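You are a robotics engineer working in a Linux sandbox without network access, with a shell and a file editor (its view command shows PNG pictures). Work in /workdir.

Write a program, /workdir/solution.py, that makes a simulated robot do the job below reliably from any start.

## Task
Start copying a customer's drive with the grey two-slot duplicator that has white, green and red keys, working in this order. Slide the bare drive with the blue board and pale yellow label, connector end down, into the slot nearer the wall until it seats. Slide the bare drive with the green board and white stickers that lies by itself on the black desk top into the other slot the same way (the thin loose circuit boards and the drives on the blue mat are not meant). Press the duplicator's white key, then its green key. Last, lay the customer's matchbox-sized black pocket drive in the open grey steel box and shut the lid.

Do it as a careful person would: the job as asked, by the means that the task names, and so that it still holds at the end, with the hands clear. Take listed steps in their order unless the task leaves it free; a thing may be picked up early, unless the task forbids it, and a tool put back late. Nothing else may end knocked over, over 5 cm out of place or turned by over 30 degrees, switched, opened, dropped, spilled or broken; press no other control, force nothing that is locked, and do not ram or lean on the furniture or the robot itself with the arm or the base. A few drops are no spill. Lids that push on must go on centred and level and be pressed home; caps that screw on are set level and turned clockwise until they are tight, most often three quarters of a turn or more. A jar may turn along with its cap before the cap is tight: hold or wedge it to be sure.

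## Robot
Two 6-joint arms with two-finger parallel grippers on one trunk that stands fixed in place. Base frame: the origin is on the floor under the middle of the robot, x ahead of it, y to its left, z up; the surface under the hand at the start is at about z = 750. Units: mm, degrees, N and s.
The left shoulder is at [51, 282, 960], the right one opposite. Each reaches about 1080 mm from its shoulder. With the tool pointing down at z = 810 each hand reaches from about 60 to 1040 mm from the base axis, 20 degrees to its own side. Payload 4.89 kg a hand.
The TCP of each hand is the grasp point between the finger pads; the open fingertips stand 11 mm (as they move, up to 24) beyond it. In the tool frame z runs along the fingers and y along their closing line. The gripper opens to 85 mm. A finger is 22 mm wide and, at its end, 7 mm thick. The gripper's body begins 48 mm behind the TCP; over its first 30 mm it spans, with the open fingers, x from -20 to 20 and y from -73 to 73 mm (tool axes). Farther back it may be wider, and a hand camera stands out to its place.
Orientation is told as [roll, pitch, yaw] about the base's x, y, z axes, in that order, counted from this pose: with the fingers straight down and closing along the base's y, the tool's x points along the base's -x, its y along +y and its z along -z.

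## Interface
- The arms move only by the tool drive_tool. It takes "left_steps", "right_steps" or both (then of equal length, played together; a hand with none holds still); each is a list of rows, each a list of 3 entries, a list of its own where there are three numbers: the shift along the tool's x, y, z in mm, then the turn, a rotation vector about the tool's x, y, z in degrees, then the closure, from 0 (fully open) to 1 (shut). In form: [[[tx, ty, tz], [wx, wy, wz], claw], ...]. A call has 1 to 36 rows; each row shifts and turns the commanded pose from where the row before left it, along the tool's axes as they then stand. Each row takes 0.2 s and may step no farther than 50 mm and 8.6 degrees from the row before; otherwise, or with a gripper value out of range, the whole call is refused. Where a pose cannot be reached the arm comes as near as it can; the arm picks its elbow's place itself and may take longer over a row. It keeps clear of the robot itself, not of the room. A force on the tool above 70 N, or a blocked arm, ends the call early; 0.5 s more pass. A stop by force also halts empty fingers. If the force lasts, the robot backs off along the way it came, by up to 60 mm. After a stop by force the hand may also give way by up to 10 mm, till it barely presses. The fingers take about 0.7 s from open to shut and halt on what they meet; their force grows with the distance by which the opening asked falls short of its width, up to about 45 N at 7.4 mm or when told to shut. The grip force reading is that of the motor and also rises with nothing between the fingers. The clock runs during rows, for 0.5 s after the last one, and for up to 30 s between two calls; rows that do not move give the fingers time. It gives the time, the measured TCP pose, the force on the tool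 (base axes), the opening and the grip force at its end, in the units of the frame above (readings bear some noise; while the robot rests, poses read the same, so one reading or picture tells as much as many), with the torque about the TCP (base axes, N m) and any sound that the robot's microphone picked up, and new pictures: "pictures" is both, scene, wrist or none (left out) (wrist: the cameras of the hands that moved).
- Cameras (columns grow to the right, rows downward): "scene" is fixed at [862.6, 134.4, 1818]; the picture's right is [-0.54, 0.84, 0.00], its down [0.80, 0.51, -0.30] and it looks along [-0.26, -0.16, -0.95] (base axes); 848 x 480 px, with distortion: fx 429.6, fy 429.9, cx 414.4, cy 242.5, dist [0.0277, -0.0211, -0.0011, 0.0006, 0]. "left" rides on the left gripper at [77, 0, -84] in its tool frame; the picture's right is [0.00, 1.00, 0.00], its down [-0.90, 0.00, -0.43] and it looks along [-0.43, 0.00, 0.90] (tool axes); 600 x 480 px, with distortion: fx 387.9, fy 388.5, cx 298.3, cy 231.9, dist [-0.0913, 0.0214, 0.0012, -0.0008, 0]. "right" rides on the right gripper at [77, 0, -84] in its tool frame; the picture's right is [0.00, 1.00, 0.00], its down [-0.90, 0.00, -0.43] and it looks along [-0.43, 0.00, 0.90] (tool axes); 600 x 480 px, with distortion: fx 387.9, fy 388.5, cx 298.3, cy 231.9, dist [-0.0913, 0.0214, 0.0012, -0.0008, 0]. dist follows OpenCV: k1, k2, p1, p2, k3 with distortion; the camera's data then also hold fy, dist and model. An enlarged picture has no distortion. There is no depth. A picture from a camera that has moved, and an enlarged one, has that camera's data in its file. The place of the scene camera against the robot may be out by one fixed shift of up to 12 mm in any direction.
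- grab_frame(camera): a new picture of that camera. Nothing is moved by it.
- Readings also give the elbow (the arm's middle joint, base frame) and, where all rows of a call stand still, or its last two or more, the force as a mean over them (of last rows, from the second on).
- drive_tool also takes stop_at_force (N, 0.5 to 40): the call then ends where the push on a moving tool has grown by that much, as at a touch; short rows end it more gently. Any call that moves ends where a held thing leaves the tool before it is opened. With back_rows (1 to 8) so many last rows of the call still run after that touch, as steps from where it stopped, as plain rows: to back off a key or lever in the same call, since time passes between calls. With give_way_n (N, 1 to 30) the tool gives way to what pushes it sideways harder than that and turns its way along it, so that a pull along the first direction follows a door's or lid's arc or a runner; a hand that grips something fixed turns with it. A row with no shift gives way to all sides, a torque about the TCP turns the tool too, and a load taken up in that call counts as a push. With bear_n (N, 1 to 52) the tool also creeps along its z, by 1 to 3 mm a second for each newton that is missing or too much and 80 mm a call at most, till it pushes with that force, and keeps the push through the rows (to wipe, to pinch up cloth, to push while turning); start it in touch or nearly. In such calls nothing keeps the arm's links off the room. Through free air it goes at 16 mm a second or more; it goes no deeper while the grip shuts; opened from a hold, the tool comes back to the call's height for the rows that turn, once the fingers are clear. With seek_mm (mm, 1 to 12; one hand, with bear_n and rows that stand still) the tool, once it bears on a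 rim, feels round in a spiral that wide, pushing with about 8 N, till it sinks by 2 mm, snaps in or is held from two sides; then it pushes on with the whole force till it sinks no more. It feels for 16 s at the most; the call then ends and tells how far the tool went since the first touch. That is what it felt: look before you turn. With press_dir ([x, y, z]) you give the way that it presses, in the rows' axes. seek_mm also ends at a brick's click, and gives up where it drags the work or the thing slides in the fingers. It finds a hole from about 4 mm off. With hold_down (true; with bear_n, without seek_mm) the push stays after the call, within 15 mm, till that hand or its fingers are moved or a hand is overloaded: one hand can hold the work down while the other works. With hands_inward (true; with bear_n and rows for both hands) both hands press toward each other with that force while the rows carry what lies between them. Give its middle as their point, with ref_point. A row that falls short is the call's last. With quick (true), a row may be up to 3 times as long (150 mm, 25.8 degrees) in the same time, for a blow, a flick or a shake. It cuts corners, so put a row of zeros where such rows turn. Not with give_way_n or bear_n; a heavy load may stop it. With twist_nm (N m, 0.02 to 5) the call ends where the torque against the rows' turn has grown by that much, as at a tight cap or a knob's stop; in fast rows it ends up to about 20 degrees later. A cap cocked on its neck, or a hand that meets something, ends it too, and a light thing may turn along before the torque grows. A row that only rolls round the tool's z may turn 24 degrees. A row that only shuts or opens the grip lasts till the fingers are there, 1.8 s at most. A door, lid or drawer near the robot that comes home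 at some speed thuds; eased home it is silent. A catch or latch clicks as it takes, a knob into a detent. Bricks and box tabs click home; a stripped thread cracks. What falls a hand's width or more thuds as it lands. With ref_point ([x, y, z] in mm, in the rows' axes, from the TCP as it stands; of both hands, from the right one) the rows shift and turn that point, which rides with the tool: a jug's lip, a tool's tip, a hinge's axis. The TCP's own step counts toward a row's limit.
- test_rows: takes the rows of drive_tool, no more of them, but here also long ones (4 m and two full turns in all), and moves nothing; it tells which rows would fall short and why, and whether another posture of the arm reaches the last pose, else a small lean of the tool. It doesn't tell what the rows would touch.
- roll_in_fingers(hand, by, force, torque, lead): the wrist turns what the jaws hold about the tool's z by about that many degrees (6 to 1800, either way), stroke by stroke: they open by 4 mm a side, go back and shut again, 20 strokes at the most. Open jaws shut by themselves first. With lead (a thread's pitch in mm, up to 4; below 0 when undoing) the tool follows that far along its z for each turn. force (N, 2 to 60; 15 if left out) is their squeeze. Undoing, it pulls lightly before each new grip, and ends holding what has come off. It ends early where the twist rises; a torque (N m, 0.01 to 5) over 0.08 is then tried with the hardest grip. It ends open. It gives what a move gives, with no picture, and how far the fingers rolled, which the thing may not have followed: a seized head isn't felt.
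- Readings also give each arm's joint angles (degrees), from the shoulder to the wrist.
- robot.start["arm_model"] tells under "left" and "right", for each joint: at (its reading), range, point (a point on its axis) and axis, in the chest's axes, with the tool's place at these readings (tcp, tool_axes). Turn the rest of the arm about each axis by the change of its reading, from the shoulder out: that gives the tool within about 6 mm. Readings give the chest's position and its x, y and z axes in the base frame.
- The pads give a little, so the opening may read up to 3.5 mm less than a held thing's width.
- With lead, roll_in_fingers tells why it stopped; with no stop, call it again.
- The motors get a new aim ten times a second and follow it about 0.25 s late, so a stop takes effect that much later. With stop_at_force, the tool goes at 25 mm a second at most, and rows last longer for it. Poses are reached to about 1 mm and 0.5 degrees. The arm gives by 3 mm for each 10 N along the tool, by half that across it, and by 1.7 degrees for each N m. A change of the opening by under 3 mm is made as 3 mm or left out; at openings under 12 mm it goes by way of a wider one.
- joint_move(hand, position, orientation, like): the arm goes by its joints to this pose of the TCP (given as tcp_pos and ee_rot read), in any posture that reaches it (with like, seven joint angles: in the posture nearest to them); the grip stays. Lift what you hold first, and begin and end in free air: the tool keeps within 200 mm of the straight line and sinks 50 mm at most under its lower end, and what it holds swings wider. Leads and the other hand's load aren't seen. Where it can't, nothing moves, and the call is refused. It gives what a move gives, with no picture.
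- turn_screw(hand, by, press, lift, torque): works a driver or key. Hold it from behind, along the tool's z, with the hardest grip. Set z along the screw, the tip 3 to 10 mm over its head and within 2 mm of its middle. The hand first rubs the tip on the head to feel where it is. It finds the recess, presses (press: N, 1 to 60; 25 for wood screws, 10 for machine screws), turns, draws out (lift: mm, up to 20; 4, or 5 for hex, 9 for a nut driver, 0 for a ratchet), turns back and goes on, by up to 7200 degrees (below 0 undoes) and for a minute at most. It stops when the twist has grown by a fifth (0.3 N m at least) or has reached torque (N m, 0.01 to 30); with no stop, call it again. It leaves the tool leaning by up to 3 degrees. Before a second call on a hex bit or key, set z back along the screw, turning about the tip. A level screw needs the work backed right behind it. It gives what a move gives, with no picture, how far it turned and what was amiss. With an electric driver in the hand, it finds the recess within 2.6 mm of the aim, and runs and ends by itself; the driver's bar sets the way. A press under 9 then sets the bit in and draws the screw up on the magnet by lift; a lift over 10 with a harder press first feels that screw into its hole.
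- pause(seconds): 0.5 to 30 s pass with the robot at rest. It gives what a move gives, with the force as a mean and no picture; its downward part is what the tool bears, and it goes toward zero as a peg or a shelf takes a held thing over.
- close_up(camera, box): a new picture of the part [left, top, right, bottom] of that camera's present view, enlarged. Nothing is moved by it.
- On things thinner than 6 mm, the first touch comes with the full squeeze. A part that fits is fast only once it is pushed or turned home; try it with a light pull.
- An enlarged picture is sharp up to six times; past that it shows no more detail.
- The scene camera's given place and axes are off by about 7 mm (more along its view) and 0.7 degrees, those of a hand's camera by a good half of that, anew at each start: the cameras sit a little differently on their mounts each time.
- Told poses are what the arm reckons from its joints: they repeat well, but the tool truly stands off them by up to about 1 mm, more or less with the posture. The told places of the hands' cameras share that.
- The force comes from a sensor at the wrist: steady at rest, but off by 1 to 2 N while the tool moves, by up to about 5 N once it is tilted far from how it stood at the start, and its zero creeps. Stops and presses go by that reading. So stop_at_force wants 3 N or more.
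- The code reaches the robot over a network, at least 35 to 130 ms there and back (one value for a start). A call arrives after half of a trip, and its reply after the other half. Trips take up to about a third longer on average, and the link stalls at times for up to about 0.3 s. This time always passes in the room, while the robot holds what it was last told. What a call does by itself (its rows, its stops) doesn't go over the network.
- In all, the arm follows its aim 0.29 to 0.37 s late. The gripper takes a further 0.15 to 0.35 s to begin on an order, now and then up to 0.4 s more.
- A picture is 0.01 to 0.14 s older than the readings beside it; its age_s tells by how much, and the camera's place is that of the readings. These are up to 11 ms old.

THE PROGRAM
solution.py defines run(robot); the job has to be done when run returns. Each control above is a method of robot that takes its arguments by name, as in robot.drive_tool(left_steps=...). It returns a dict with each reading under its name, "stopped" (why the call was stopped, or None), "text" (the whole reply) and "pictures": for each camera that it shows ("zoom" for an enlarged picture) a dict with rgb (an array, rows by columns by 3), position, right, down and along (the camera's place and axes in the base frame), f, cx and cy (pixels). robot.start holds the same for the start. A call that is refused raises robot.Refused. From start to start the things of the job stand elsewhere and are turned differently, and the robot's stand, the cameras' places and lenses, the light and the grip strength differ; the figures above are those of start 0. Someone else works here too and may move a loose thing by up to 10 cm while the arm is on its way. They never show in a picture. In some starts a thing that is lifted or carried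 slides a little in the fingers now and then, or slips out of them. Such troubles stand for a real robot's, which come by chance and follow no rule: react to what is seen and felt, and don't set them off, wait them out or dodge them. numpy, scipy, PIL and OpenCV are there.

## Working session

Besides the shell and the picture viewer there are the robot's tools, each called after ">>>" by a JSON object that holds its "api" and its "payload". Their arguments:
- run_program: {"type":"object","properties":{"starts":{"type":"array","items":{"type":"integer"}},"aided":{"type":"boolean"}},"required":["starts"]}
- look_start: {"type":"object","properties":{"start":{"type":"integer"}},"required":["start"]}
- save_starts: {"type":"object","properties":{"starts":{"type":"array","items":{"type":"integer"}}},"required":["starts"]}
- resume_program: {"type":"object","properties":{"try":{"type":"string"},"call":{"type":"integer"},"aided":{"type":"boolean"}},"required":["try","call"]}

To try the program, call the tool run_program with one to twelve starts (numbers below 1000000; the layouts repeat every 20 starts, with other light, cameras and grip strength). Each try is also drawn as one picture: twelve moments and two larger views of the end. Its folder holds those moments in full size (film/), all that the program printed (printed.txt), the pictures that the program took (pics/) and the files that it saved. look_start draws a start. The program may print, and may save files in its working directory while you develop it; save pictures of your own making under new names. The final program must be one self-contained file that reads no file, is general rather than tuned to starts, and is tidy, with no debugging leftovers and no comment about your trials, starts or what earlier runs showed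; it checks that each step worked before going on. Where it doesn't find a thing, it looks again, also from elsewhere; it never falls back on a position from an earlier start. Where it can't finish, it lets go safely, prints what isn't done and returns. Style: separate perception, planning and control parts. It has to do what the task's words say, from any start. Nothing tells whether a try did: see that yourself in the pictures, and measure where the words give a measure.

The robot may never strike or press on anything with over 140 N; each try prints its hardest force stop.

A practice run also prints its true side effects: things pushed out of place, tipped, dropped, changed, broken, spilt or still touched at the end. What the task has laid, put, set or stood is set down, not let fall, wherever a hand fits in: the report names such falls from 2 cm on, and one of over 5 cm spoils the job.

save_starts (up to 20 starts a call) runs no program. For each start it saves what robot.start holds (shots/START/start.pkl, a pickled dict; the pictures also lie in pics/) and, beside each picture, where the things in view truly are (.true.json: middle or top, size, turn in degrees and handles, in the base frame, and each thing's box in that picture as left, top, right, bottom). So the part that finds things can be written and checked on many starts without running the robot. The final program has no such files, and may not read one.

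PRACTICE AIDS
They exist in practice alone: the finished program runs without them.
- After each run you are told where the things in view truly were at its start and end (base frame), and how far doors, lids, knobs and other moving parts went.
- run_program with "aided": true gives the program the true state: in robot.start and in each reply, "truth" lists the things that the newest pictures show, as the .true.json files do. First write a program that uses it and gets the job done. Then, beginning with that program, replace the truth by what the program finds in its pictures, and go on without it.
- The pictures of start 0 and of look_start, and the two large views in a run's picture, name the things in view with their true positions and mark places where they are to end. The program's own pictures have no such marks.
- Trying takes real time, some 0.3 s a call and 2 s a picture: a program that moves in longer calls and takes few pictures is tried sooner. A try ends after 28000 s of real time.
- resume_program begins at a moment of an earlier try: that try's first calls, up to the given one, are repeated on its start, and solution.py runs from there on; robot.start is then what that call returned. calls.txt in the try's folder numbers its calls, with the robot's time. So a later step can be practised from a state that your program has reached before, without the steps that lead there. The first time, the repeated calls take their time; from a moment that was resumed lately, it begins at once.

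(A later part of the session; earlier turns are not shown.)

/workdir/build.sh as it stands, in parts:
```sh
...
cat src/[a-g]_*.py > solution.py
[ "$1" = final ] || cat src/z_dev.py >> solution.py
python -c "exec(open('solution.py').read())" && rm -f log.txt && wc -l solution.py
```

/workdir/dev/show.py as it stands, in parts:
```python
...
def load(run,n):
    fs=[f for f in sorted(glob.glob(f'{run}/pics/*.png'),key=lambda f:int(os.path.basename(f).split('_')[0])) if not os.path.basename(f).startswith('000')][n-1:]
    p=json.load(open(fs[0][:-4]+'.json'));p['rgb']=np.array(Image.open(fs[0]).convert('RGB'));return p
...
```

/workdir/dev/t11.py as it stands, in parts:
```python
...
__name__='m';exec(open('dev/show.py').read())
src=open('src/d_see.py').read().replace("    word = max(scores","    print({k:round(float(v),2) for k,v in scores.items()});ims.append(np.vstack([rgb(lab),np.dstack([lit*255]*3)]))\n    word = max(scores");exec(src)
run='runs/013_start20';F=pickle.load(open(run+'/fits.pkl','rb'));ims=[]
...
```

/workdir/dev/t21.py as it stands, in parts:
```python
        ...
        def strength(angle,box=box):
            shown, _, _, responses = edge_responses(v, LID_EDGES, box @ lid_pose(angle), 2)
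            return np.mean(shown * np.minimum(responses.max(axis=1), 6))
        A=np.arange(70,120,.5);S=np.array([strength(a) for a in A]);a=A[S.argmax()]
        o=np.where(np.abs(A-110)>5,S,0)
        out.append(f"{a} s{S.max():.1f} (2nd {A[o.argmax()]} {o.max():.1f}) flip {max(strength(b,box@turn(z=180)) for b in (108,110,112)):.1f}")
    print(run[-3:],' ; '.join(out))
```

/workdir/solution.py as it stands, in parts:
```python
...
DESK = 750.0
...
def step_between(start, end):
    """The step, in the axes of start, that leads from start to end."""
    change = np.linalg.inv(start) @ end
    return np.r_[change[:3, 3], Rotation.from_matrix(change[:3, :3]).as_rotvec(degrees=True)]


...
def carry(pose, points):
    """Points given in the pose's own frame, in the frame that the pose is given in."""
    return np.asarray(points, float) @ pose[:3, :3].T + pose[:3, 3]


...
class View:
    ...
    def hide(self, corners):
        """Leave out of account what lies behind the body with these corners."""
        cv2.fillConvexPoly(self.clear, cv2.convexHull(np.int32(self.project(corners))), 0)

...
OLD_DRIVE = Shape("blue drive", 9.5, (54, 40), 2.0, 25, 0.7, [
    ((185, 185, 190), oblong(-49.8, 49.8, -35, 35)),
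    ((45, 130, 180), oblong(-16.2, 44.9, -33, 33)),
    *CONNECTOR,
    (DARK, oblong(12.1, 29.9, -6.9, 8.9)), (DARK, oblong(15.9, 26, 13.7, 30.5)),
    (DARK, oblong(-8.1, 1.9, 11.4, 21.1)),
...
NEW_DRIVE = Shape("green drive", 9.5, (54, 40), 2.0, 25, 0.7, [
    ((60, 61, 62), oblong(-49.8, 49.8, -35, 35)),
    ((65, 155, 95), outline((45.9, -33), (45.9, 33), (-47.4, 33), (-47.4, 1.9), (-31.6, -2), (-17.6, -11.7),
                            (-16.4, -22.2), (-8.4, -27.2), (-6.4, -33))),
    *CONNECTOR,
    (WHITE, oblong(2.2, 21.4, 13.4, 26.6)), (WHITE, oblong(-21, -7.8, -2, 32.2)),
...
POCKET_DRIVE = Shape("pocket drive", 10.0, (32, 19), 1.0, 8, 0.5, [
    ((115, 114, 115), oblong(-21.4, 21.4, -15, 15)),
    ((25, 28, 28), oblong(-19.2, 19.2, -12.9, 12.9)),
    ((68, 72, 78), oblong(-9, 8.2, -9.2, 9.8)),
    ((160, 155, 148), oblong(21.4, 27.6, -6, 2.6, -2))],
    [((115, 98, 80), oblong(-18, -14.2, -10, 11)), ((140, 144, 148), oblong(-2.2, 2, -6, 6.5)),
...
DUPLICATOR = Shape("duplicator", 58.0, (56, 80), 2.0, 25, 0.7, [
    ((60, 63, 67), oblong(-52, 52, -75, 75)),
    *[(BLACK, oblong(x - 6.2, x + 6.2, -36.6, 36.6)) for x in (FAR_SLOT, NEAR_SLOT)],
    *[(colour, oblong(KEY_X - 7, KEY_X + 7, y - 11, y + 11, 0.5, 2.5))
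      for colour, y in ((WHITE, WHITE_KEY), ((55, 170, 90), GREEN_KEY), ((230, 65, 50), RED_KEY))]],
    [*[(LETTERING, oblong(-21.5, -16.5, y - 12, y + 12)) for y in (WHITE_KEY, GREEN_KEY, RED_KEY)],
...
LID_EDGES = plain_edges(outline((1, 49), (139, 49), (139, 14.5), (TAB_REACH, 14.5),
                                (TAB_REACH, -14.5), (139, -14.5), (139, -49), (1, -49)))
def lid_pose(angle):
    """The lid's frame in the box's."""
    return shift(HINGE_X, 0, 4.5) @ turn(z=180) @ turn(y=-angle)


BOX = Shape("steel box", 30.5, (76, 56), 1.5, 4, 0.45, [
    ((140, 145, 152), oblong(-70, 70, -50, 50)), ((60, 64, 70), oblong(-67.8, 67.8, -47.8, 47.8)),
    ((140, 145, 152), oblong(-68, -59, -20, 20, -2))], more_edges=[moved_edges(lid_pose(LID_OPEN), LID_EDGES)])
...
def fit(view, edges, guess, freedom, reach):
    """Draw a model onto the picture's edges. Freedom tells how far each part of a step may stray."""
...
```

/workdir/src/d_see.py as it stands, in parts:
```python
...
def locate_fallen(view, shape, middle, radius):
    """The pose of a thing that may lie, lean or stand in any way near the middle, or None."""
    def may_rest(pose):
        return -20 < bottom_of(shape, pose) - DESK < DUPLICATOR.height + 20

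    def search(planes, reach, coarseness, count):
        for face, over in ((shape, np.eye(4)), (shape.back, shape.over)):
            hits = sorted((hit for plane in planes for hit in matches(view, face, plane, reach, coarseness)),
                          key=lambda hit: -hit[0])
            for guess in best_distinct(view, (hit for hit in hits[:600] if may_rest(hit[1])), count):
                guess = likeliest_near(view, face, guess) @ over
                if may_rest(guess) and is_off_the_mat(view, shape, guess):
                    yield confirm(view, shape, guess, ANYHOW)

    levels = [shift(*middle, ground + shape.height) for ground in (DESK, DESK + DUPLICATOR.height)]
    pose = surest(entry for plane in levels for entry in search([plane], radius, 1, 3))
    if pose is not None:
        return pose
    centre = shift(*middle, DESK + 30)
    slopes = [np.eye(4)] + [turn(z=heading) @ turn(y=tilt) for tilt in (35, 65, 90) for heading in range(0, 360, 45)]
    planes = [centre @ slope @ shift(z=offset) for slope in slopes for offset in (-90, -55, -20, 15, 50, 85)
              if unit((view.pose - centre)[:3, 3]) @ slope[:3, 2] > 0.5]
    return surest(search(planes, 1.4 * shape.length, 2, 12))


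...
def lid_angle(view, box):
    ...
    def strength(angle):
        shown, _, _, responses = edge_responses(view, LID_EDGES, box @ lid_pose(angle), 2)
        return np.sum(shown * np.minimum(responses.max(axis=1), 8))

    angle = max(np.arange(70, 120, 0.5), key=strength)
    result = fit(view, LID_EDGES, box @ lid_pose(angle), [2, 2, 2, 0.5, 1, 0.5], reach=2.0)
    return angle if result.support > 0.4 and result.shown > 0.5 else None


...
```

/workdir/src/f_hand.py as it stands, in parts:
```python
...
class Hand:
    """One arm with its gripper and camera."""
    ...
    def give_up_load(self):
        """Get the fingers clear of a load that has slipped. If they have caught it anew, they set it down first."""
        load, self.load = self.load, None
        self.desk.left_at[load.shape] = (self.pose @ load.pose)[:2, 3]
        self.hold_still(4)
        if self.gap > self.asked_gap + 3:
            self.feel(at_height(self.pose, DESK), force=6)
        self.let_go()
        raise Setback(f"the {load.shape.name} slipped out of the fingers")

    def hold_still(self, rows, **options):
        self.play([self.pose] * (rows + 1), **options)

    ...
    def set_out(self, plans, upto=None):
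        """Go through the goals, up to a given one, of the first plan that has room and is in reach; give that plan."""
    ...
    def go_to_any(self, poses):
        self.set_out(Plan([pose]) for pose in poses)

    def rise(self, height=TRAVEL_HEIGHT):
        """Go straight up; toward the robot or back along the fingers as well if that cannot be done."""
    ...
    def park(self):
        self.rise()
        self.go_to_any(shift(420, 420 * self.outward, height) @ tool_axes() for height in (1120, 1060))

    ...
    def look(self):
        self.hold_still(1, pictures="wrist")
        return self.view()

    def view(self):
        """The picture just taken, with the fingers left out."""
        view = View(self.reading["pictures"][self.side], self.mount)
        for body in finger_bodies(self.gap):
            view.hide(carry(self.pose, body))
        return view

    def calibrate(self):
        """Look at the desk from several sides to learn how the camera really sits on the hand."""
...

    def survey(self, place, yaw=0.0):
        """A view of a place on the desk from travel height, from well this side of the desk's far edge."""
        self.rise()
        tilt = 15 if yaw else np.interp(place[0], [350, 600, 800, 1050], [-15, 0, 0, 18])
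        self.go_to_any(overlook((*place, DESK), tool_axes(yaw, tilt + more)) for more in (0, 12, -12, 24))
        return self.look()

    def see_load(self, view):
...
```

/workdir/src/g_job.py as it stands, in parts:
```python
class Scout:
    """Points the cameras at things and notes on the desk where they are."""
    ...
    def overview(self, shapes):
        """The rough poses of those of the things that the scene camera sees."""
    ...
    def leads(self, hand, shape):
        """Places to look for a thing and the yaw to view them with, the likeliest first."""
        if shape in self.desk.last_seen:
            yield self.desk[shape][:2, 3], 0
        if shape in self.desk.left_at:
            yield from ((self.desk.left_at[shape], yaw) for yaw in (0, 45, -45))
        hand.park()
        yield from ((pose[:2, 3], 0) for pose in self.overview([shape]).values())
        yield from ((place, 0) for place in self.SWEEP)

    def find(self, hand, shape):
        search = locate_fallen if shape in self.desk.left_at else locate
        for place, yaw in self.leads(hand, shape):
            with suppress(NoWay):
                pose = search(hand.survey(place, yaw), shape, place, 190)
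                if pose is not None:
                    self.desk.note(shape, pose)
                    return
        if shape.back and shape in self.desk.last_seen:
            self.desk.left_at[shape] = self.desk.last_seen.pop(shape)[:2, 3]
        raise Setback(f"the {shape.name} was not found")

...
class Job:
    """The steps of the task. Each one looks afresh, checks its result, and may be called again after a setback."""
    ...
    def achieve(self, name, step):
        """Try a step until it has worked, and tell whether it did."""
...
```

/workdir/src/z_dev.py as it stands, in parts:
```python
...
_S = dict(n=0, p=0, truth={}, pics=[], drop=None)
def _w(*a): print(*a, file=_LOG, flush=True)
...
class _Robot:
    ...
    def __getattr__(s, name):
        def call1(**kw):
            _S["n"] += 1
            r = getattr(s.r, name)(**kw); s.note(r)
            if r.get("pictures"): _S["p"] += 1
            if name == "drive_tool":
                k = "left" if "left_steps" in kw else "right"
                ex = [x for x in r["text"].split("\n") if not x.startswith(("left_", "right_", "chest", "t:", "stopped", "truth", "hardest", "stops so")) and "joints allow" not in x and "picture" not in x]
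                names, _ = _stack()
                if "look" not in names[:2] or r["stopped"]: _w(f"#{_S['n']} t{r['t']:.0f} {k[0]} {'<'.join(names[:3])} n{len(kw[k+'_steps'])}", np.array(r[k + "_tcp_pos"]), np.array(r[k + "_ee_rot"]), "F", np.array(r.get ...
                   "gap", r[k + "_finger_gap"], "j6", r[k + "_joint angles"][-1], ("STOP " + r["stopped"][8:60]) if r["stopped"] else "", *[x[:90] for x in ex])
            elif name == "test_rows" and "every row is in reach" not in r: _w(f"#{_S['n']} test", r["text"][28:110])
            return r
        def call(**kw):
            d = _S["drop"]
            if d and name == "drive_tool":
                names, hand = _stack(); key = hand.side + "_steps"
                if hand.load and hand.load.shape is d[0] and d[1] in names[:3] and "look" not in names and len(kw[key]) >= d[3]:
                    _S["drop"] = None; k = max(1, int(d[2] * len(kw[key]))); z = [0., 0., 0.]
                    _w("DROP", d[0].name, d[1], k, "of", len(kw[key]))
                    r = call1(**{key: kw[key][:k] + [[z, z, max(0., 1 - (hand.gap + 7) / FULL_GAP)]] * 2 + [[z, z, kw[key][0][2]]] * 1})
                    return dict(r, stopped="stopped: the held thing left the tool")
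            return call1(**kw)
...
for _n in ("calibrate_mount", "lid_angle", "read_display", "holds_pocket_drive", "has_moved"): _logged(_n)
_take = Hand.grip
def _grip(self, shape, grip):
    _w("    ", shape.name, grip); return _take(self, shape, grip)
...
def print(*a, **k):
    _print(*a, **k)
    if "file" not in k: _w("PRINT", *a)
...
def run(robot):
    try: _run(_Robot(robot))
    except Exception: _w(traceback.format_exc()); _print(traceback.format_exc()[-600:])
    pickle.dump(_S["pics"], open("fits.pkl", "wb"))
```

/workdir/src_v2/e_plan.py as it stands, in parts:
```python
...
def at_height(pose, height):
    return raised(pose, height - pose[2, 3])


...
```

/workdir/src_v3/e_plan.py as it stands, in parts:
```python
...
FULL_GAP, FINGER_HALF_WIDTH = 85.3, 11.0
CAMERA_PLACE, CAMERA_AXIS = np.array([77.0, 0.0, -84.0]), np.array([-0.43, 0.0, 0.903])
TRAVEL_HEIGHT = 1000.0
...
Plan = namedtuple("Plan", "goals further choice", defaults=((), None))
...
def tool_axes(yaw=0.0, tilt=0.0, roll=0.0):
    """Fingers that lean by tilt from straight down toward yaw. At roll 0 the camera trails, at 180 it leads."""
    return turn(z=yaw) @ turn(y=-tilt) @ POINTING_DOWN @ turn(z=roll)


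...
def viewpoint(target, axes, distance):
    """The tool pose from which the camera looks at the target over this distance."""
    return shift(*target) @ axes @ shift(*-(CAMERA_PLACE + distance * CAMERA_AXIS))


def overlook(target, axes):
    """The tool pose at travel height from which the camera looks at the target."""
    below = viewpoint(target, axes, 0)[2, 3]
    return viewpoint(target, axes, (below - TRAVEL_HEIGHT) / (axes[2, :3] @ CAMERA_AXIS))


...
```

```bash
cd /workdir; python - <<'E'
import re
def sub(f,a,b):
    s=open(f).read(); assert s.count(a)==1,(f,a,s.count(a)); open(f,'w').write(s.replace(a,b))
f='src/d_see.py'
sub(f,'''        return np.sum(shown * np.minimum(responses.max(axis=1), 8))

    angle = max(np.arange(70, 120, 0.5), key=strength)
    result = fit(view, LID_EDGES, box @ lid_pose(angle), [2, 2, 2, 0.5, 1, 0.5], reach=2.0)
    return angle if result.support > 0.4 and result.shown > 0.5 else None
''','''        return np.mean(shown * np.minimum(responses.max(axis=1), 6))

    view.hide(carry(box, BOX.corners * [1.06, 1.08, 1]))  # The rim looks like a lid seen edge on.
    angle = max(np.arange(70, 120, 0.5), key=strength)
    return angle if strength(angle) > 1.8 else None
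''')
sub(f,"search(planes, 1.4 * shape.length, 2, 12)","search(planes, shape.length + 50, 2, 12)")
f='src/e_plan.py'
sub(f,'''def overlook(target, axes):
    """The tool pose at travel height from which the camera looks at the target."""
    below = viewpoint(target, axes, 0)[2, 3]
    return viewpoint(target, axes, (below - TRAVEL_HEIGHT) / (axes[2, :3] @ CAMERA_AXIS))
''','''def overlook(target, axes, height=TRAVEL_HEIGHT):
    """The tool pose at this height from which the camera looks at the target."""
    below = viewpoint(target, axes, 0)[2, 3]
    return viewpoint(target, axes, (below - height) / (axes[2, :3] @ CAMERA_AXIS))
''')
f='src/f_hand.py'
sub(f,'''        self.desk.left_at[load.shape] = (self.pose @ load.pose)[:2, 3]
        self.hold_still(4)
''','''        self.desk.left_at[load.shape] = (self.trail[-3:][0] @ load.pose)[:2, 3]  # The arm stops two rows late.
        self.hold_still(4)
''')
sub(f,'''    def survey(self, place, yaw=0.0):
        """A view of a place on the desk from travel height, from well this side of the desk's far edge."""
        self.rise()
        tilt = 15 if yaw else np.interp(place[0], [350, 600, 800, 1050], [-15, 0, 0, 18])
        self.go_to_any(overlook((*place, DESK), tool_axes(yaw, tilt + more)) for more in (0, 12, -12, 24))
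        return self.look()
''','''    def survey(self, place, yaw=None, height=TRAVEL_HEIGHT):
        """A view of a place on the desk: aslant toward a yaw, or else as steep as is handy."""
        self.rise()
        tilt = np.interp(place[0], [350, 600, 800, 1050], [-15, 0, 0, 18]) if yaw is None else 18
        posts = (overlook((*place, DESK), tool_axes(yaw or 0, tilt + more), height) for more in (0, 12, -12, 24))
        self.set_out(Plan([at_height(post, TRAVEL_HEIGHT), post]) for post in posts)
        return self.look()
''')
f='src/g_job.py'
sub(f,'''        """Places to look for a thing and the yaw to view them with, the likeliest first."""
        if shape in self.desk.last_seen:
            yield self.desk[shape][:2, 3], 0
        if shape in self.desk.left_at:
            yield from ((self.desk.left_at[shape], yaw) for yaw in (0, 45, -45))
        hand.park()
        yield from ((pose[:2, 3], 0) for pose in self.overview([shape]).values())
        yield from ((place, 0) for place in self.SWEEP)
''','''        """Places to look for a thing, the likeliest first. Where it fell is viewed from all sides, and closely."""
        if shape in self.desk.last_seen:
            yield [self.desk[shape][:2, 3]]
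        if shape in self.desk.left_at:
            place, height = self.desk.left_at[shape], min(TRAVEL_HEIGHT, DESK + 2.7 * shape.length)
            yield [place]
            yield from ([place, yaw, height] for yaw in (0, 60, -60, 120, -120, 180))
        hand.park()
        yield from ([pose[:2, 3]] for pose in self.overview([shape]).values())
        yield from ([place] for place in self.SWEEP)
''')
sub(f,'''        for place, yaw in self.leads(hand, shape):
            with suppress(NoWay):
                pose = search(hand.survey(place, yaw), shape, place, 190)
''','''        for place, *slant in self.leads(hand, shape):
            with suppress(NoWay):
                pose = search(hand.survey(place, *slant), shape, place, 190)
''')
f='src/z_dev.py'
sub(f,'''                    _S["drop"] = None; k = max(1, int(d[2] * len(kw[key]))); z = [0., 0., 0.]
''','''                    _S["drop"] = _S["more"].pop(0) if _S.get("more") else None
                    k = max(1, int(d[2] * len(kw[key])) if d[2] > 0 else len(kw[key]) + d[2]); z = [0., 0., 0.]
                    k = min(k, 30); opened = max(0., 1 - (hand.gap + 7) / FULL_GAP)
                    later = [[a, b, opened] for a, b, _ in kw[key][k:k + 4]]; later += [[z, z, opened]] * (2 - len(later))
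''')
sub(f,'''[[z, z, max(0., 1 - (hand.gap + 7) / FULL_GAP)]] * 2 + ''','''later + ''')
sub(f,'''_take = Hand.grip
''','''_see_load = Hand.see_load
def see_load(self, view):
    before = self.load.pose; _see_load(self, view); _w("     slid", step_between(before, self.load.pose))
Hand.see_load = see_load
_survey = Hand.survey
def survey(self, place, *a):
    v = _survey(self, place, *a); _S.setdefault("surveys", []).append((_S["p"], np.array(place), np.packbits(v.clear), v.pose, dict(_S["truth"]))); return v
Hand.survey = survey
_take = Hand.grip
''')
sub(f,'''    pickle.dump(_S["pics"], open("fits.pkl", "wb"))
''','''    pickle.dump(_S["pics"], open("fits.pkl", "wb")); pickle.dump(_S.get("surveys", []), open("surveys.pkl", "wb"))
''')
sub(f,'''"gap", r[k + "_finger_gap"], "j6", r[k + "_joint angles"][-1],''','''"gap", r[k + "_finger_gap"], r[k + "_grip_force"],''')
E
cat > dev/monkey2.py <<'E'

def _run(robot):
    rnd = random.Random(str(robot.start["left_tcp_pos"]) + str(robot.start["pictures"]["scene"]["position"]))
    ph = "stow_pocket_drive"
    drops = [(POCKET_DRIVE, ph, rnd.uniform(0.12, 0.4), 6), (POCKET_DRIVE, ph, rnd.uniform(0.1, 0.5), 6), (POCKET_DRIVE, ph, rnd.choice([-5, -6]), 6), (POCKET_DRIVE, ph, -4, 6)]
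    _S["drop"], _S["more"] = drops[0], drops[1:]
    job = Job(robot)
    def prep():
        job.right.park(); job.left.park()
        job.desk.last_seen.update(job.scout.overview([DUPLICATOR, OLD_DRIVE, NEW_DRIVE, POCKET_DRIVE, BOX])); job.right.calibrate()
    job.achieve("prep", prep)
    Scout.SWEEP = Scout.SWEEP[:1]
    job.ATTEMPTS = 1; lost = 0
    for i in range(10):
        if job.achieve("stow", job.stow_pocket_drive): print("stowed"); break
        lost += "not found" in open("log.txt").read().split("PRINT")[-1]
        if lost: break
E
./build.sh; cat dev/monkey2.py >> solution.py
```

```text
1683 solution.py
```

>>> {"api": "run_program", "payload": {"starts": [216,217,218,219,220,221], "aided": true}}

```text
start 216: the program ran to its end; ended at 875 s after 238 calls; force stops 0; side effects: drive box was pushed out of place; small pocket drive was let fall 5 cm into its place; picture: runs/028_start216/film.png
truly, at the start (base frame, mm): old customer drive middle [850.0, 50.0, 755.0], turned 90.0 degrees; duplicator's source bay top [1048.0, 50.0, 772.0], turned -90.0 degrees; new blank drive middle [690.0, 90.0, 755.0], turned 90.0 degrees; duplicator's target bay top [1014.0, 50.0, 772.0], turned -90.0 degrees; duplicator power key middle [985.0, 94.0, 809.0], slid to -0.0 (shut 0.0, open 2.0); duplicator clone key middle [985.0, 50.0, 809.0], slid to -0.0 (shut 0.0, open 2.0); small pocket drive middle [854.0, -140.0, 755.0], turned -90.0 degrees; steel drive box top [373.0, -11.0, 753.0], turned -97.0 degrees; steel box lid middle [461.0, -22.0, 854.0], turned to 110.0 degrees (shut 0.0, open 110.0); monitor power button middle [807.0, 411.0, 971.0], slid to -0.0 (shut 0.0, open 1.0); box lock screw middle [473.0, -28.0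, 898.0], turned to -0.0 degrees (shut 0.0, open 90.0); mouse menu button middle [625.0, 422.0, 787.0], slid to -0.0 (shut 0.0, open 1.0); mouse main button middle [624.0, 446.0, 787.0], slid to -0.0 (shut 0.0, open 1.0); mouse wheel middle [627.0, 434.0, 783.0], turned to 0.0 degrees (shut 0.0, open 360.0); black wireless mouse middle [599.0, 432.0, 772.0], turned -86.0 degrees; black adapter plug middle [545.0, 244.0, 754.0], turned -160.0 degrees
truly, at the end (base frame, mm): old customer drive middle [850.0, 50.0, 755.0], turned 90.0 degrees; duplicator's source bay top [1048.0, 50.0, 772.0], turned -90.0 degrees; new blank drive middle [690.0, 90.0, 755.0], turned 90.0 degrees; duplicator's target bay top [1014.0, 50.0, 772.0], turned -90.0 degrees; duplicator power key middle [985.0, 94.0, 809.0], slid to -0.0 (shut 0.0, open 2.0); duplicator clone key middle [985.0, 50.0, 809.0], slid to -0.0 (shut 0.0, open 2.0); small pocket drive middle [411.0, -77.0, 755.0], turned -86.0 degrees; steel drive box top [376.0, 40.0, 753.0], turned -92.0 degrees; steel box lid middle [455.0, 37.0, 857.0], turned to 102.2 degrees (shut 0.0, open 110.0); box lock screw middle [461.0, 32.0, 902.0], turned to -0.0 degrees (shut 0.0, open 90.0); steel drive box middle [369.0, 40.0, 767.0], turned -92.0 degrees; marker pen middle [525.0, 90.0, 759.0], turned -84.0 degrees; folded blue wiping cloth middle [590.0, -135.0, 753.0], its own corners [[503.0, -71.0, 751.0], [503.0, -78.0, 753.0], [507.0, -76.0, 754.0], [511.0, -73.0, 756.0]], 27% lying open; mouse main button middle [624.0, 446.0, 787.0], slid to -0.0 (shut 0.0, open 1.0); mouse menu button middle [625.0, 422.0, 787.0], slid to -0.0 (shut 0.0, open 1.0); keyboard right arrow key middle [564.0, 528.0, 771.0], slid to -0.0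 (shut 0.0, open 3.0)
truly, parts that move: duplicator power key slides from 0 (shut) to 2 (open) mm: -0 at the start, -0 to -0 on the way, -0 at the end; duplicator clone key slides from 0 (shut) to 2 (open) mm: -0 at the start, -0 to -0 on the way, -0 at the end; steel box lid turns from 0 (shut) to 110 (open) degrees: 110 at the start, 87.1 to 110 on the way, 102.2 at the end; monitor power button slides from 0 (shut) to 1 (open) mm: -0 at the start, -0 to -0 on the way, -0 at the end; box lock screw turns from 0 (shut) to 90 (open) degrees: -0 at the start, -0 to -0 on the way, -0 at the end; mouse menu button slides from 0 (shut) to 1 (open) mm: -0 at the start, -0 to -0 on the way, -0 at the end; mouse main button slides from 0 (shut) to 1 (open) mm: -0 at the start, -0 to -0 on the way, -0 at the end; mouse wheel turns from 0 (shut) to 360 (open) degrees: 0 at the start, 0 to 0 on the way, 0 at the end
Setback while trying to stow: the pocket drive slipped out of the fingers
Setback while trying to stow: the pocket drive slipped out of the fingers
Setback while trying to stow: the pocket drive slipped out of the fingers
Setback while trying to stow: the right hand has no way to its goal
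Setback while trying to stow: the right hand has no way to its goal
Setback while trying to stow: the pocket drive is no longer where it was
Setback while trying to stow: the pocket drive slipped out of the fingers
Setback while trying to stow: the right hand has no way to its goal
Setback while trying to stow: the pocket drive is no longer where it was
Setback while trying to stow: the pocket drive is no longer where it was

start 217: the program ran to its end; ended at 432 s after 106 calls; force stops 0; side effects: small pocket drive was let fall 4 cm into its place; picture: runs/028_start217/film.png
truly, at the start (base frame, mm): old customer drive middle [850.0, 0.0, 755.0], turned 90.0 degrees; duplicator's source bay top [1034.0, -22.0, 772.0], turned -101.0 degrees; new blank drive middle [690.0, 40.0, 755.0], turned 90.0 degrees; duplicator's target bay top [1000.0, -15.0, 772.0], turned -101.0 degrees; duplicator power key middle [980.0, 34.0, 809.0], slid to -0.0 (shut 0.0, open 2.0); duplicator clone key middle [972.0, -9.0, 809.0], slid to -0.0 (shut 0.0, open 2.0); small pocket drive middle [854.0, -190.0, 755.0], turned -90.0 degrees; steel drive box top [393.0, -34.0, 753.0], turned -132.0 degrees; steel box lid middle [459.0, -93.0, 854.0], turned to 110.0 degrees (shut 0.0, open 110.0); box lock screw middle [465.0, -105.0, 898.0], turned to -0.0 degrees (shut 0.0, open 90.0); free grey cable end middle [677.0, 195.0, 753.0], turned 172.0 degrees; black adapter plug middle [545.0, 194.0, 754.0], turned -160.0 degrees; mouse menu button middle [625.0, 372.0, 787.0], slid to -0.0 (shut 0.0, open 1.0); black rubber bumper middle [620.0, 130.0, 753.0], turned -60.0 degrees; second grey cable end middle [712.0, 195.0, 753.0], turned -170.0 degrees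; black rubber bumper middle [632.0, 108.0, 753.0], turned 10.0 degrees
truly, at the end (base frame, mm): old customer drive middle [850.0, 0.0, 755.0], turned 90.0 degrees; duplicator's source bay top [1034.0, -22.0, 772.0], turned -101.0 degrees; new blank drive middle [690.0, 40.0, 755.0], turned 90.0 degrees; duplicator's target bay top [1000.0, -15.0, 772.0], turned -101.0 degrees; duplicator power key middle [980.0, 34.0, 809.0], slid to -0.0 (shut 0.0, open 2.0); duplicator clone key middle [972.0, -9.0, 809.0], slid to -0.0 (shut 0.0, open 2.0); small pocket drive middle [773.0, -133.0, 755.0], turned -91.0 degrees; steel drive box top [393.0, -34.0, 753.0], turned -132.0 degrees; steel box lid middle [459.0, -93.0, 854.0], turned to 110.0 degrees (shut 0.0, open 110.0); job card middle [745.0, -100.0, 750.0], turned -6.0 degrees; stray screw middle [650.0, -85.0, 752.0], turned -80.0 degrees; box lock screw middle [465.0, -105.0, 898.0], turned to -0.0 degrees (shut 0.0, open 90.0); stray screw middle [716.0, 88.0, 752.0], turned 25.0 degrees; stray screw middle [730.0, 100.0, 752.0], turned -50.0 degrees; stray screw middle [705.0, 110.0, 752.0], turned 80.0 degrees; folded blue wiping cloth middle [590.0, -185.0, 753.0], its own corners [[503.0, -121.0, 751.0], [503.0, -128.0, 753.0], [507.0, -126.0, 754.0], [511.0, -123.0, 756.0]], 27% lying open
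truly, parts that move: duplicator power key slides from 0 (shut) to 2 (open) mm: -0 at the start, -0 to -0 on the way, -0 at the end; duplicator clone key slides from 0 (shut) to 2 (open) mm: -0 at the start, -0 to -0 on the way, -0 at the end; steel box lid turns from 0 (shut) to 110 (open) degrees: 110 at the start, 110 to 110 on the way, 110 at the end; box lock screw turns from 0 (shut) to 90 (open) degrees: -0 at the start, -0 to -0 on the way, -0 at the end; mouse menu button slides from 0 (shut) to 1 (open) mm: -0 at the start, -0 to -0 on the way, -0 at the end; mouse wheel turns from 0 (shut) to 360 (open) degrees: 0 at the start, 0 to 0 on the way, 0 at the end; kitchen scale tare button slides from 0 (shut) to 2 (open) mm: -0 at the start, -0 to -0 on the way, -0 at the end; keyboard right arrow key slides from 0 (shut) to 3 (open) mm: -0 at the start, -0 to -0 on the way, -0 at the end
Setback while trying to stow: the pocket drive slipped out of the fingers
Setback while trying to stow: the pocket drive was not found

start 218: the program ran to its end; ended at 134 s after 53 calls; force stops 0; side effects: small pocket drive was let fall 5 cm into its place; picture: runs/028_start218/film.png
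truly, at the start (base frame, mm): old customer drive middle [850.0, 100.0, 755.0], turned 90.0 degrees; duplicator's source bay top [1048.0, 100.0, 772.0], turned -90.0 degrees; new blank drive middle [690.0, 140.0, 755.0], turned 90.0 degrees; duplicator's target bay top [1014.0, 100.0, 772.0], turned -90.0 degrees; duplicator power key middle [985.0, 144.0, 809.0], slid to -0.0 (shut 0.0, open 2.0); duplicator clone key middle [985.0, 100.0, 809.0], slid to -0.0 (shut 0.0, open 2.0); small pocket drive middle [854.0, -90.0, 755.0], turned -90.0 degrees; steel drive box top [385.0, -64.0, 753.0], turned -12.0 degrees; steel box lid middle [403.0, 22.0, 854.0], turned to 110.0 degrees (shut 0.0, open 110.0); box lock screw middle [410.0, 34.0, 898.0], turned to -0.0 degrees (shut 0.0, open 90.0); marker pen middle [525.0, 140.0, 759.0], turned -84.0 degrees; black rubber bumper middle [620.0, 230.0, 753.0], turned -60.0 degrees; black rubber bumper middle [632.0, 208.0, 753.0], turned 10.0 degrees; black adapter plug middle [545.0, 294.0, 754.0], turned -160.0 degrees; folded blue wiping cloth middle [590.0, -85.0, 753.0], its own corners [[503.0, -21.0, 751.0], [503.0, -28.0, 753.0], [507.0, -26.0, 754.0], [511.0, -23.0, 756.0]], 27% lying open; kitchen scale middle [625.0, -305.0, 759.0], turned -97.0 degrees
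truly, at the end (base frame, mm): old customer drive middle [850.0, 100.0, 755.0], turned 90.0 degrees; duplicator's source bay top [1048.0, 100.0, 772.0], turned -90.0 degrees; new blank drive middle [690.0, 140.0, 755.0], turned 90.0 degrees; duplicator's target bay top [1014.0, 100.0, 772.0], turned -90.0 degrees; duplicator power key middle [985.0, 144.0, 809.0], slid to -0.0 (shut 0.0, open 2.0); duplicator clone key middle [985.0, 100.0, 809.0], slid to -0.0 (shut 0.0, open 2.0); small pocket drive middle [765.0, -87.0, 755.0], turned -91.0 degrees; steel drive box top [385.0, -64.0, 753.0], turned -12.0 degrees; steel box lid middle [403.0, 22.0, 854.0], turned to 110.0 degrees (shut 0.0, open 110.0); box lock screw middle [410.0, 34.0, 898.0], turned to -0.0 degrees (shut 0.0, open 90.0); steel drive box middle [384.0, -71.0, 767.0], turned -12.0 degrees; folded blue wiping cloth middle [590.0, -85.0, 753.0], its own corners [[503.0, -21.0, 751.0], [503.0, -28.0, 753.0], [507.0, -26.0, 754.0], [511.0, -23.0, 756.0]], 27% lying open; marker pen middle [525.0, 140.0, 759.0], turned -84.0 degrees; mouse menu button middle [625.0, 472.0, 787.0], slid to -0.0 (shut 0.0, open 1.0); mouse main button middle [624.0, 496.0, 787.0], slid to -0.0 (shut 0.0, open 1.0); black wireless mouse middle [599.0, 482.0, 772.0], turned -86.0 degrees
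truly, parts that move: duplicator power key slides from 0 (shut) to 2 (open) mm: -0 at the start, -0 to -0 on the way, -0 at the end; duplicator clone key slides from 0 (shut) to 2 (open) mm: -0 at the start, -0 to -0 on the way, -0 at the end; steel box lid turns from 0 (shut) to 110 (open) degrees: 110 at the start, 110 to 110 on the way, 110 at the end; box lock screw turns from 0 (shut) to 90 (open) degrees: -0 at the start, -0 to -0 on the way, -0 at the end; kitchen scale tare button slides from 0 (shut) to 2 (open) mm: -0 at the start, -0 to -0 on the way, -0 at the end; mouse menu button slides from 0 (shut) to 1 (open) mm: -0 at the start, -0 to -0 on the way, -0 at the end; mouse main button slides from 0 (shut) to 1 (open) mm: -0 at the start, -0 to -0 on the way, -0 at the end; mouse wheel turns from 0 (shut) to 360 (open) degrees: 0 at the start, 0 to 0 on the way, 0 at the end
Setback while trying to stow: the pocket drive slipped out of the fingers
stowed

start 219: the program ran to its end; ended at 920 s after 223 calls; force stops 0; side effects: small pocket drive was let fall 4 cm into its place; picture: runs/028_start219/film.png
truly, at the start (base frame, mm): old customer drive middle [850.0, 150.0, 755.0], turned 90.0 degrees; duplicator's source bay top [1048.0, 150.0, 772.0], turned -90.0 degrees; new blank drive middle [690.0, 190.0, 755.0], turned 90.0 degrees; duplicator's target bay top [1014.0, 150.0, 772.0], turned -90.0 degrees; duplicator power key middle [985.0, 194.0, 809.0], slid to -0.0 (shut 0.0, open 2.0); duplicator clone key middle [985.0, 150.0, 809.0], slid to -0.0 (shut 0.0, open 2.0); small pocket drive middle [854.0, -40.0, 755.0], turned -90.0 degrees; steel drive box top [381.0, -156.0, 753.0], turned -64.0 degrees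; steel box lid middle [460.0, -117.0, 854.0], turned to 110.0 degrees (shut 0.0, open 110.0); box lock screw middle [474.0, -115.0, 898.0], turned to -0.0 degrees (shut 0.0, open 90.0); black rubber bumper middle [620.0, 280.0, 753.0], turned -60.0 degrees; black adapter plug middle [545.0, 344.0, 754.0], turned -160.0 degrees; black rubber bumper middle [632.0, 258.0, 753.0], turned 10.0 degrees; free grey cable end middle [677.0, 345.0, 753.0], turned 172.0 degrees; marker pen middle [525.0, 190.0, 759.0], turned -84.0 degrees; second grey cable end middle [712.0, 345.0, 753.0], turned -170.0 degrees
truly, at the end (base frame, mm): old customer drive middle [850.0, 150.0, 755.0], turned 90.0 degrees; duplicator's source bay top [1048.0, 150.0, 772.0], turned -90.0 degrees; new blank drive middle [690.0, 190.0, 755.0], turned 90.0 degrees; duplicator's target bay top [1014.0, 150.0, 772.0], turned -90.0 degrees; duplicator power key middle [985.0, 194.0, 809.0], slid to -0.0 (shut 0.0, open 2.0); duplicator clone key middle [985.0, 150.0, 809.0], slid to -0.0 (shut 0.0, open 2.0); small pocket drive middle [495.0, 14.0, 758.0], turned -90.0 degrees; steel drive box top [381.0, -156.0, 753.0], turned -64.0 degrees; steel box lid middle [460.0, -117.0, 854.0], turned to 110.0 degrees (shut 0.0, open 110.0); box lock screw middle [474.0, -115.0, 898.0], turned to -0.0 degrees (shut 0.0, open 90.0); folded blue wiping cloth middle [590.0, -35.0, 753.0], its own corners [[503.0, 29.0, 751.0], [503.0, 22.0, 752.0], [507.0, 24.0, 753.0], [511.0, 27.0, 755.0]], 27% lying open; marker pen middle [525.0, 190.0, 759.0], turned -84.0 degrees; steel drive box middle [375.0, -159.0, 767.0], turned -64.0 degrees; job card middle [745.0, 50.0, 750.0], turned -6.0 degrees; black rubber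 bumper middle [632.0, 258.0, 753.0], turned 10.0 degrees; spare screw middle [740.0, -128.0, 755.0], turned -100.0 degrees
truly, parts that move: duplicator power key slides from 0 (shut) to 2 (open) mm: -0 at the start, -0 to -0 on the way, -0 at the end; duplicator clone key slides from 0 (shut) to 2 (open) mm: -0 at the start, -0 to -0 on the way, -0 at the end; steel box lid turns from 0 (shut) to 110 (open) degrees: 110 at the start, 110 to 110 on the way, 110 at the end; box lock screw turns from 0 (shut) to 90 (open) degrees: -0 at the start, -0 to -0 on the way, -0 at the end; kitchen scale tare button slides from 0 (shut) to 2 (open) mm: -0 at the start, -0 to -0 on the way, -0 at the end; mouse menu button slides from 0 (shut) to 1 (open) mm: -0 at the start, -0 to -0 on the way, -0 at the end; mouse main button slides from 0 (shut) to 1 (open) mm: -0 at the start, -0 to -0 on the way, -0 at the end; mouse wheel turns from 0 (shut) to 360 (open) degrees: 0 at the start, 0 to 0 on the way, 0 at the end
Setback while trying to stow: the pocket drive is no longer where it was
Setback while trying to stow: something is in the way of the right hand
Setback while trying to stow: the pocket drive slipped out of the fingers
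Setback while trying to stow: the pocket drive slipped out of the fingers
Setback while trying to stow: the pocket drive is no longer where it was
Setback while trying to stow: the pocket drive is no longer where it was
Setback while trying to stow: the pocket drive is no longer where it was
Setback while trying to stow: the pocket drive is no longer where it was
Setback while trying to stow: the pocket drive is no longer where it was
Setback while trying to stow: the pocket drive is no longer where it was

start 220: the program ran to its end; ended at 1031 s after 234 calls; force stops 0; side effects: small pocket drive was let fall 4 cm into its place; picture: runs/028_start220/film.png
truly, at the start (base frame, mm): old customer drive middle [850.0, 50.0, 755.0], turned 90.0 degrees; duplicator's source bay top [1048.0, 50.0, 772.0], turned -90.0 degrees; new blank drive middle [690.0, 90.0, 755.0], turned 90.0 degrees; duplicator's target bay top [1014.0, 50.0, 772.0], turned -90.0 degrees; duplicator power key middle [985.0, 94.0, 809.0], slid to -0.0 (shut 0.0, open 2.0); duplicator clone key middle [985.0, 50.0, 809.0], slid to -0.0 (shut 0.0, open 2.0); small pocket drive middle [854.0, -140.0, 755.0], turned -90.0 degrees; steel drive box top [420.0, -107.0, 753.0], turned 176.0 degrees; steel box lid middle [414.0, -195.0, 854.0], turned to 110.0 degrees (shut 0.0, open 110.0); box lock screw middle [408.0, -208.0, 898.0], turned to -0.0 degrees (shut 0.0, open 90.0); black adapter plug middle [545.0, 244.0, 754.0], turned -160.0 degrees; black rubber bumper middle [620.0, 180.0, 753.0], turned -60.0 degrees; black rubber bumper middle [632.0, 158.0, 753.0], turned 10.0 degrees; free grey cable end middle [677.0, 245.0, 753.0], turned 172.0 degrees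; mouse menu button middle [625.0, 422.0, 787.0], slid to -0.0 (shut 0.0, open 1.0); second grey cable end middle [712.0, 245.0, 753.0], turned -170.0 degrees
truly, at the end (base frame, mm): old customer drive middle [850.0, 50.0, 755.0], turned 90.0 degrees; duplicator's source bay top [1048.0, 50.0, 772.0], turned -90.0 degrees; new blank drive middle [690.0, 90.0, 755.0], turned 90.0 degrees; duplicator's target bay top [1014.0, 50.0, 772.0], turned -90.0 degrees; duplicator power key middle [985.0, 94.0, 809.0], slid to -0.0 (shut 0.0, open 2.0); duplicator clone key middle [985.0, 50.0, 809.0], slid to -0.0 (shut 0.0, open 2.0); small pocket drive middle [709.0, -82.0, 755.0], turned -90.0 degrees; steel drive box top [420.0, -107.0, 753.0], turned 176.0 degrees; steel box lid middle [414.0, -195.0, 854.0], turned to 110.0 degrees (shut 0.0, open 110.0); job card middle [745.0, -50.0, 750.0], turned -6.0 degrees; white screw pot middle [750.0, -235.0, 770.0], turned -90.0 degrees; stray screw middle [795.0, -210.0, 752.0], turned 40.0 degrees; spare screw middle [740.0, -228.0, 755.0], turned -100.0 degrees; spare screw middle [750.0, -228.0, 755.0], turned -84.0 degrees; spare screw middle [760.0, -228.0, 755.0], turned -89.0 degrees; spare screw middle [740.0, -242.0, 755.0], turned -92.0 degrees
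truly, parts that move: duplicator power key slides from 0 (shut) to 2 (open) mm: -0 at the start, -0 to -0 on the way, -0 at the end; duplicator clone key slides from 0 (shut) to 2 (open) mm: -0 at the start, -0 to -0 on the way, -0 at the end; steel box lid turns from 0 (shut) to 110 (open) degrees: 110 at the start, 110 to 110 on the way, 110 at the end; box lock screw turns from 0 (shut) to 90 (open) degrees: -0 at the start, -0 to -0 on the way, -0 at the end; mouse menu button slides from 0 (shut) to 1 (open) mm: -0 at the start, -0 to -0 on the way, -0 at the end; kitchen scale tare button slides from 0 (shut) to 2 (open) mm: -0 at the start, -0 to -0 on the way, -0 at the end; mouse main button slides from 0 (shut) to 1 (open) mm: -0 at the start, -0 to -0 on the way, -0 at the end; keyboard right arrow key slides from 0 (shut) to 3 (open) mm: -0 at the start, -0 to -0 on the way, -0 at the end
Setback while trying to stow: the pocket drive is no longer where it was
Setback while trying to stow: the pocket drive slipped out of the fingers
Setback while trying to stow: the pocket drive is no longer where it was
Setback while trying to stow: the pocket drive is no longer where it was
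Setback while trying to stow: the fingers closed to 20 mm, not on the pocket drive
Setback while trying to stow: the pocket drive is no longer where it was
Setback while trying to stow: the pocket drive is no longer where it was
Setback while trying to stow: the pocket drive is no longer where it was
Setback while trying to stow: the pocket drive is no longer where it was
Setback while trying to stow: the pocket drive is no longer where it was

start 221: the program ran to its end; ended at 1477 s after 309 calls; force stops 0; side effects: none; picture: runs/028_start221/film.png
truly, at the start (base frame, mm): old customer drive middle [850.0, 50.0, 755.0], turned 90.0 degrees; duplicator's source bay top [1048.0, 50.0, 772.0], turned -90.0 degrees; new blank drive middle [690.0, 90.0, 755.0], turned 90.0 degrees; duplicator's target bay top [1014.0, 50.0, 772.0], turned -90.0 degrees; duplicator power key middle [985.0, 94.0, 809.0], slid to -0.0 (shut 0.0, open 2.0); duplicator clone key middle [985.0, 50.0, 809.0], slid to -0.0 (shut 0.0, open 2.0); small pocket drive middle [854.0, -140.0, 755.0], turned -90.0 degrees; steel drive box top [386.0, -103.0, 753.0], turned -50.0 degrees; steel box lid middle [453.0, -45.0, 854.0], turned to 110.0 degrees (shut 0.0, open 110.0); box lock screw middle [466.0, -40.0, 898.0], turned to -0.0 degrees (shut 0.0, open 90.0); kitchen scale tare button middle [533.0, -399.0, 769.0], slid to -0.0 (shut 0.0, open 2.0); folded blue wiping cloth middle [590.0, -135.0, 753.0], its own corners [[503.0, -71.0, 751.0], [503.0, -78.0, 753.0], [507.0, -76.0, 754.0], [511.0, -73.0, 756.0]], 27% lying open; kitchen scale middle [625.0, -355.0, 759.0], turned -97.0 degrees; steel drive box middle [381.0, -107.0, 767.0], turned -50.0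 degrees; white screw pot middle [750.0, -235.0, 770.0], turned -90.0 degrees; black adapter plug middle [545.0, 244.0, 754.0], turned -160.0 degrees
truly, at the end (base frame, mm): old customer drive middle [850.0, 50.0, 755.0], turned 90.0 degrees; duplicator's source bay top [1048.0, 50.0, 772.0], turned -90.0 degrees; new blank drive middle [690.0, 90.0, 755.0], turned 90.0 degrees; duplicator's target bay top [1014.0, 50.0, 772.0], turned -90.0 degrees; duplicator power key middle [985.0, 94.0, 809.0], slid to -0.0 (shut 0.0, open 2.0); duplicator clone key middle [985.0, 50.0, 809.0], slid to -0.0 (shut 0.0, open 2.0); small pocket drive middle [464.0, -203.0, 755.0], turned 132.0 degrees; steel drive box top [386.0, -103.0, 753.0], turned -50.0 degrees; steel box lid middle [453.0, -45.0, 854.0], turned to 110.0 degrees (shut 0.0, open 110.0); box lock screw middle [466.0, -40.0, 898.0], turned to -0.0 degrees (shut 0.0, open 90.0); steel drive box middle [381.0, -107.0, 767.0], turned -50.0 degrees; folded blue wiping cloth middle [590.0, -135.0, 753.0], its own corners [[503.0, -71.0, 751.0], [503.0, -78.0, 753.0], [507.0, -76.0, 754.0], [511.0, -73.0, 756.0]], 27% lying open; kitchen scale tare button middle [533.0, -399.0, 769.0], slid to -0.0 (shut 0.0, open 2.0); kitchen scale middle [625.0, -355.0, 759.0], turned -97.0 degrees; spare screw middle [740.0, -228.0, 755.0], turned -100.0 degrees; spare screw middle [740.0, -242.0, 755.0], turned -92.0 degrees
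truly, parts that move: duplicator power key slides from 0 (shut) to 2 (open) mm: -0 at the start, -0 to -0 on the way, -0 at the end; duplicator clone key slides from 0 (shut) to 2 (open) mm: -0 at the start, -0 to -0 on the way, -0 at the end; steel box lid turns from 0 (shut) to 110 (open) degrees: 110 at the start, 110 to 110 on the way, 110 at the end; box lock screw turns from 0 (shut) to 90 (open) degrees: -0 at the start, -0 to -0 on the way, -0 at the end; kitchen scale tare button slides from 0 (shut) to 2 (open) mm: -0 at the start, -0 to -0 on the way, -0 at the end; mouse main button slides from 0 (shut) to 1 (open) mm: -0 at the start, -0 to -0 on the way, -0 at the end; mouse menu button slides from 0 (shut) to 1 (open) mm: -0 at the start, -0 to -0 on the way, -0 at the end; keyboard right arrow key slides from 0 (shut) to 3 (open) mm: -0 at the start, -0 to -0 on the way, -0 at the end
Setback while trying to stow: the pocket drive slipped out of the fingers
Setback while trying to stow: the pocket drive slipped out of the fingers
Setback while trying to stow: the pocket drive slipped out of the fingers
Setback while trying to stow: the pocket drive slipped out of the fingers
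Setback while trying to stow: the right hand did not touch where it should
Setback while trying to stow: the right hand has no way to its goal
Setback while trying to stow: the right hand has no way to its goal
Setback while trying to stow: the fingers closed to 19 mm, not on the pocket drive
Setback while trying to stow: the pocket drive is no longer where it was
Setback while trying to stow: the right hand has no way to its goal
```

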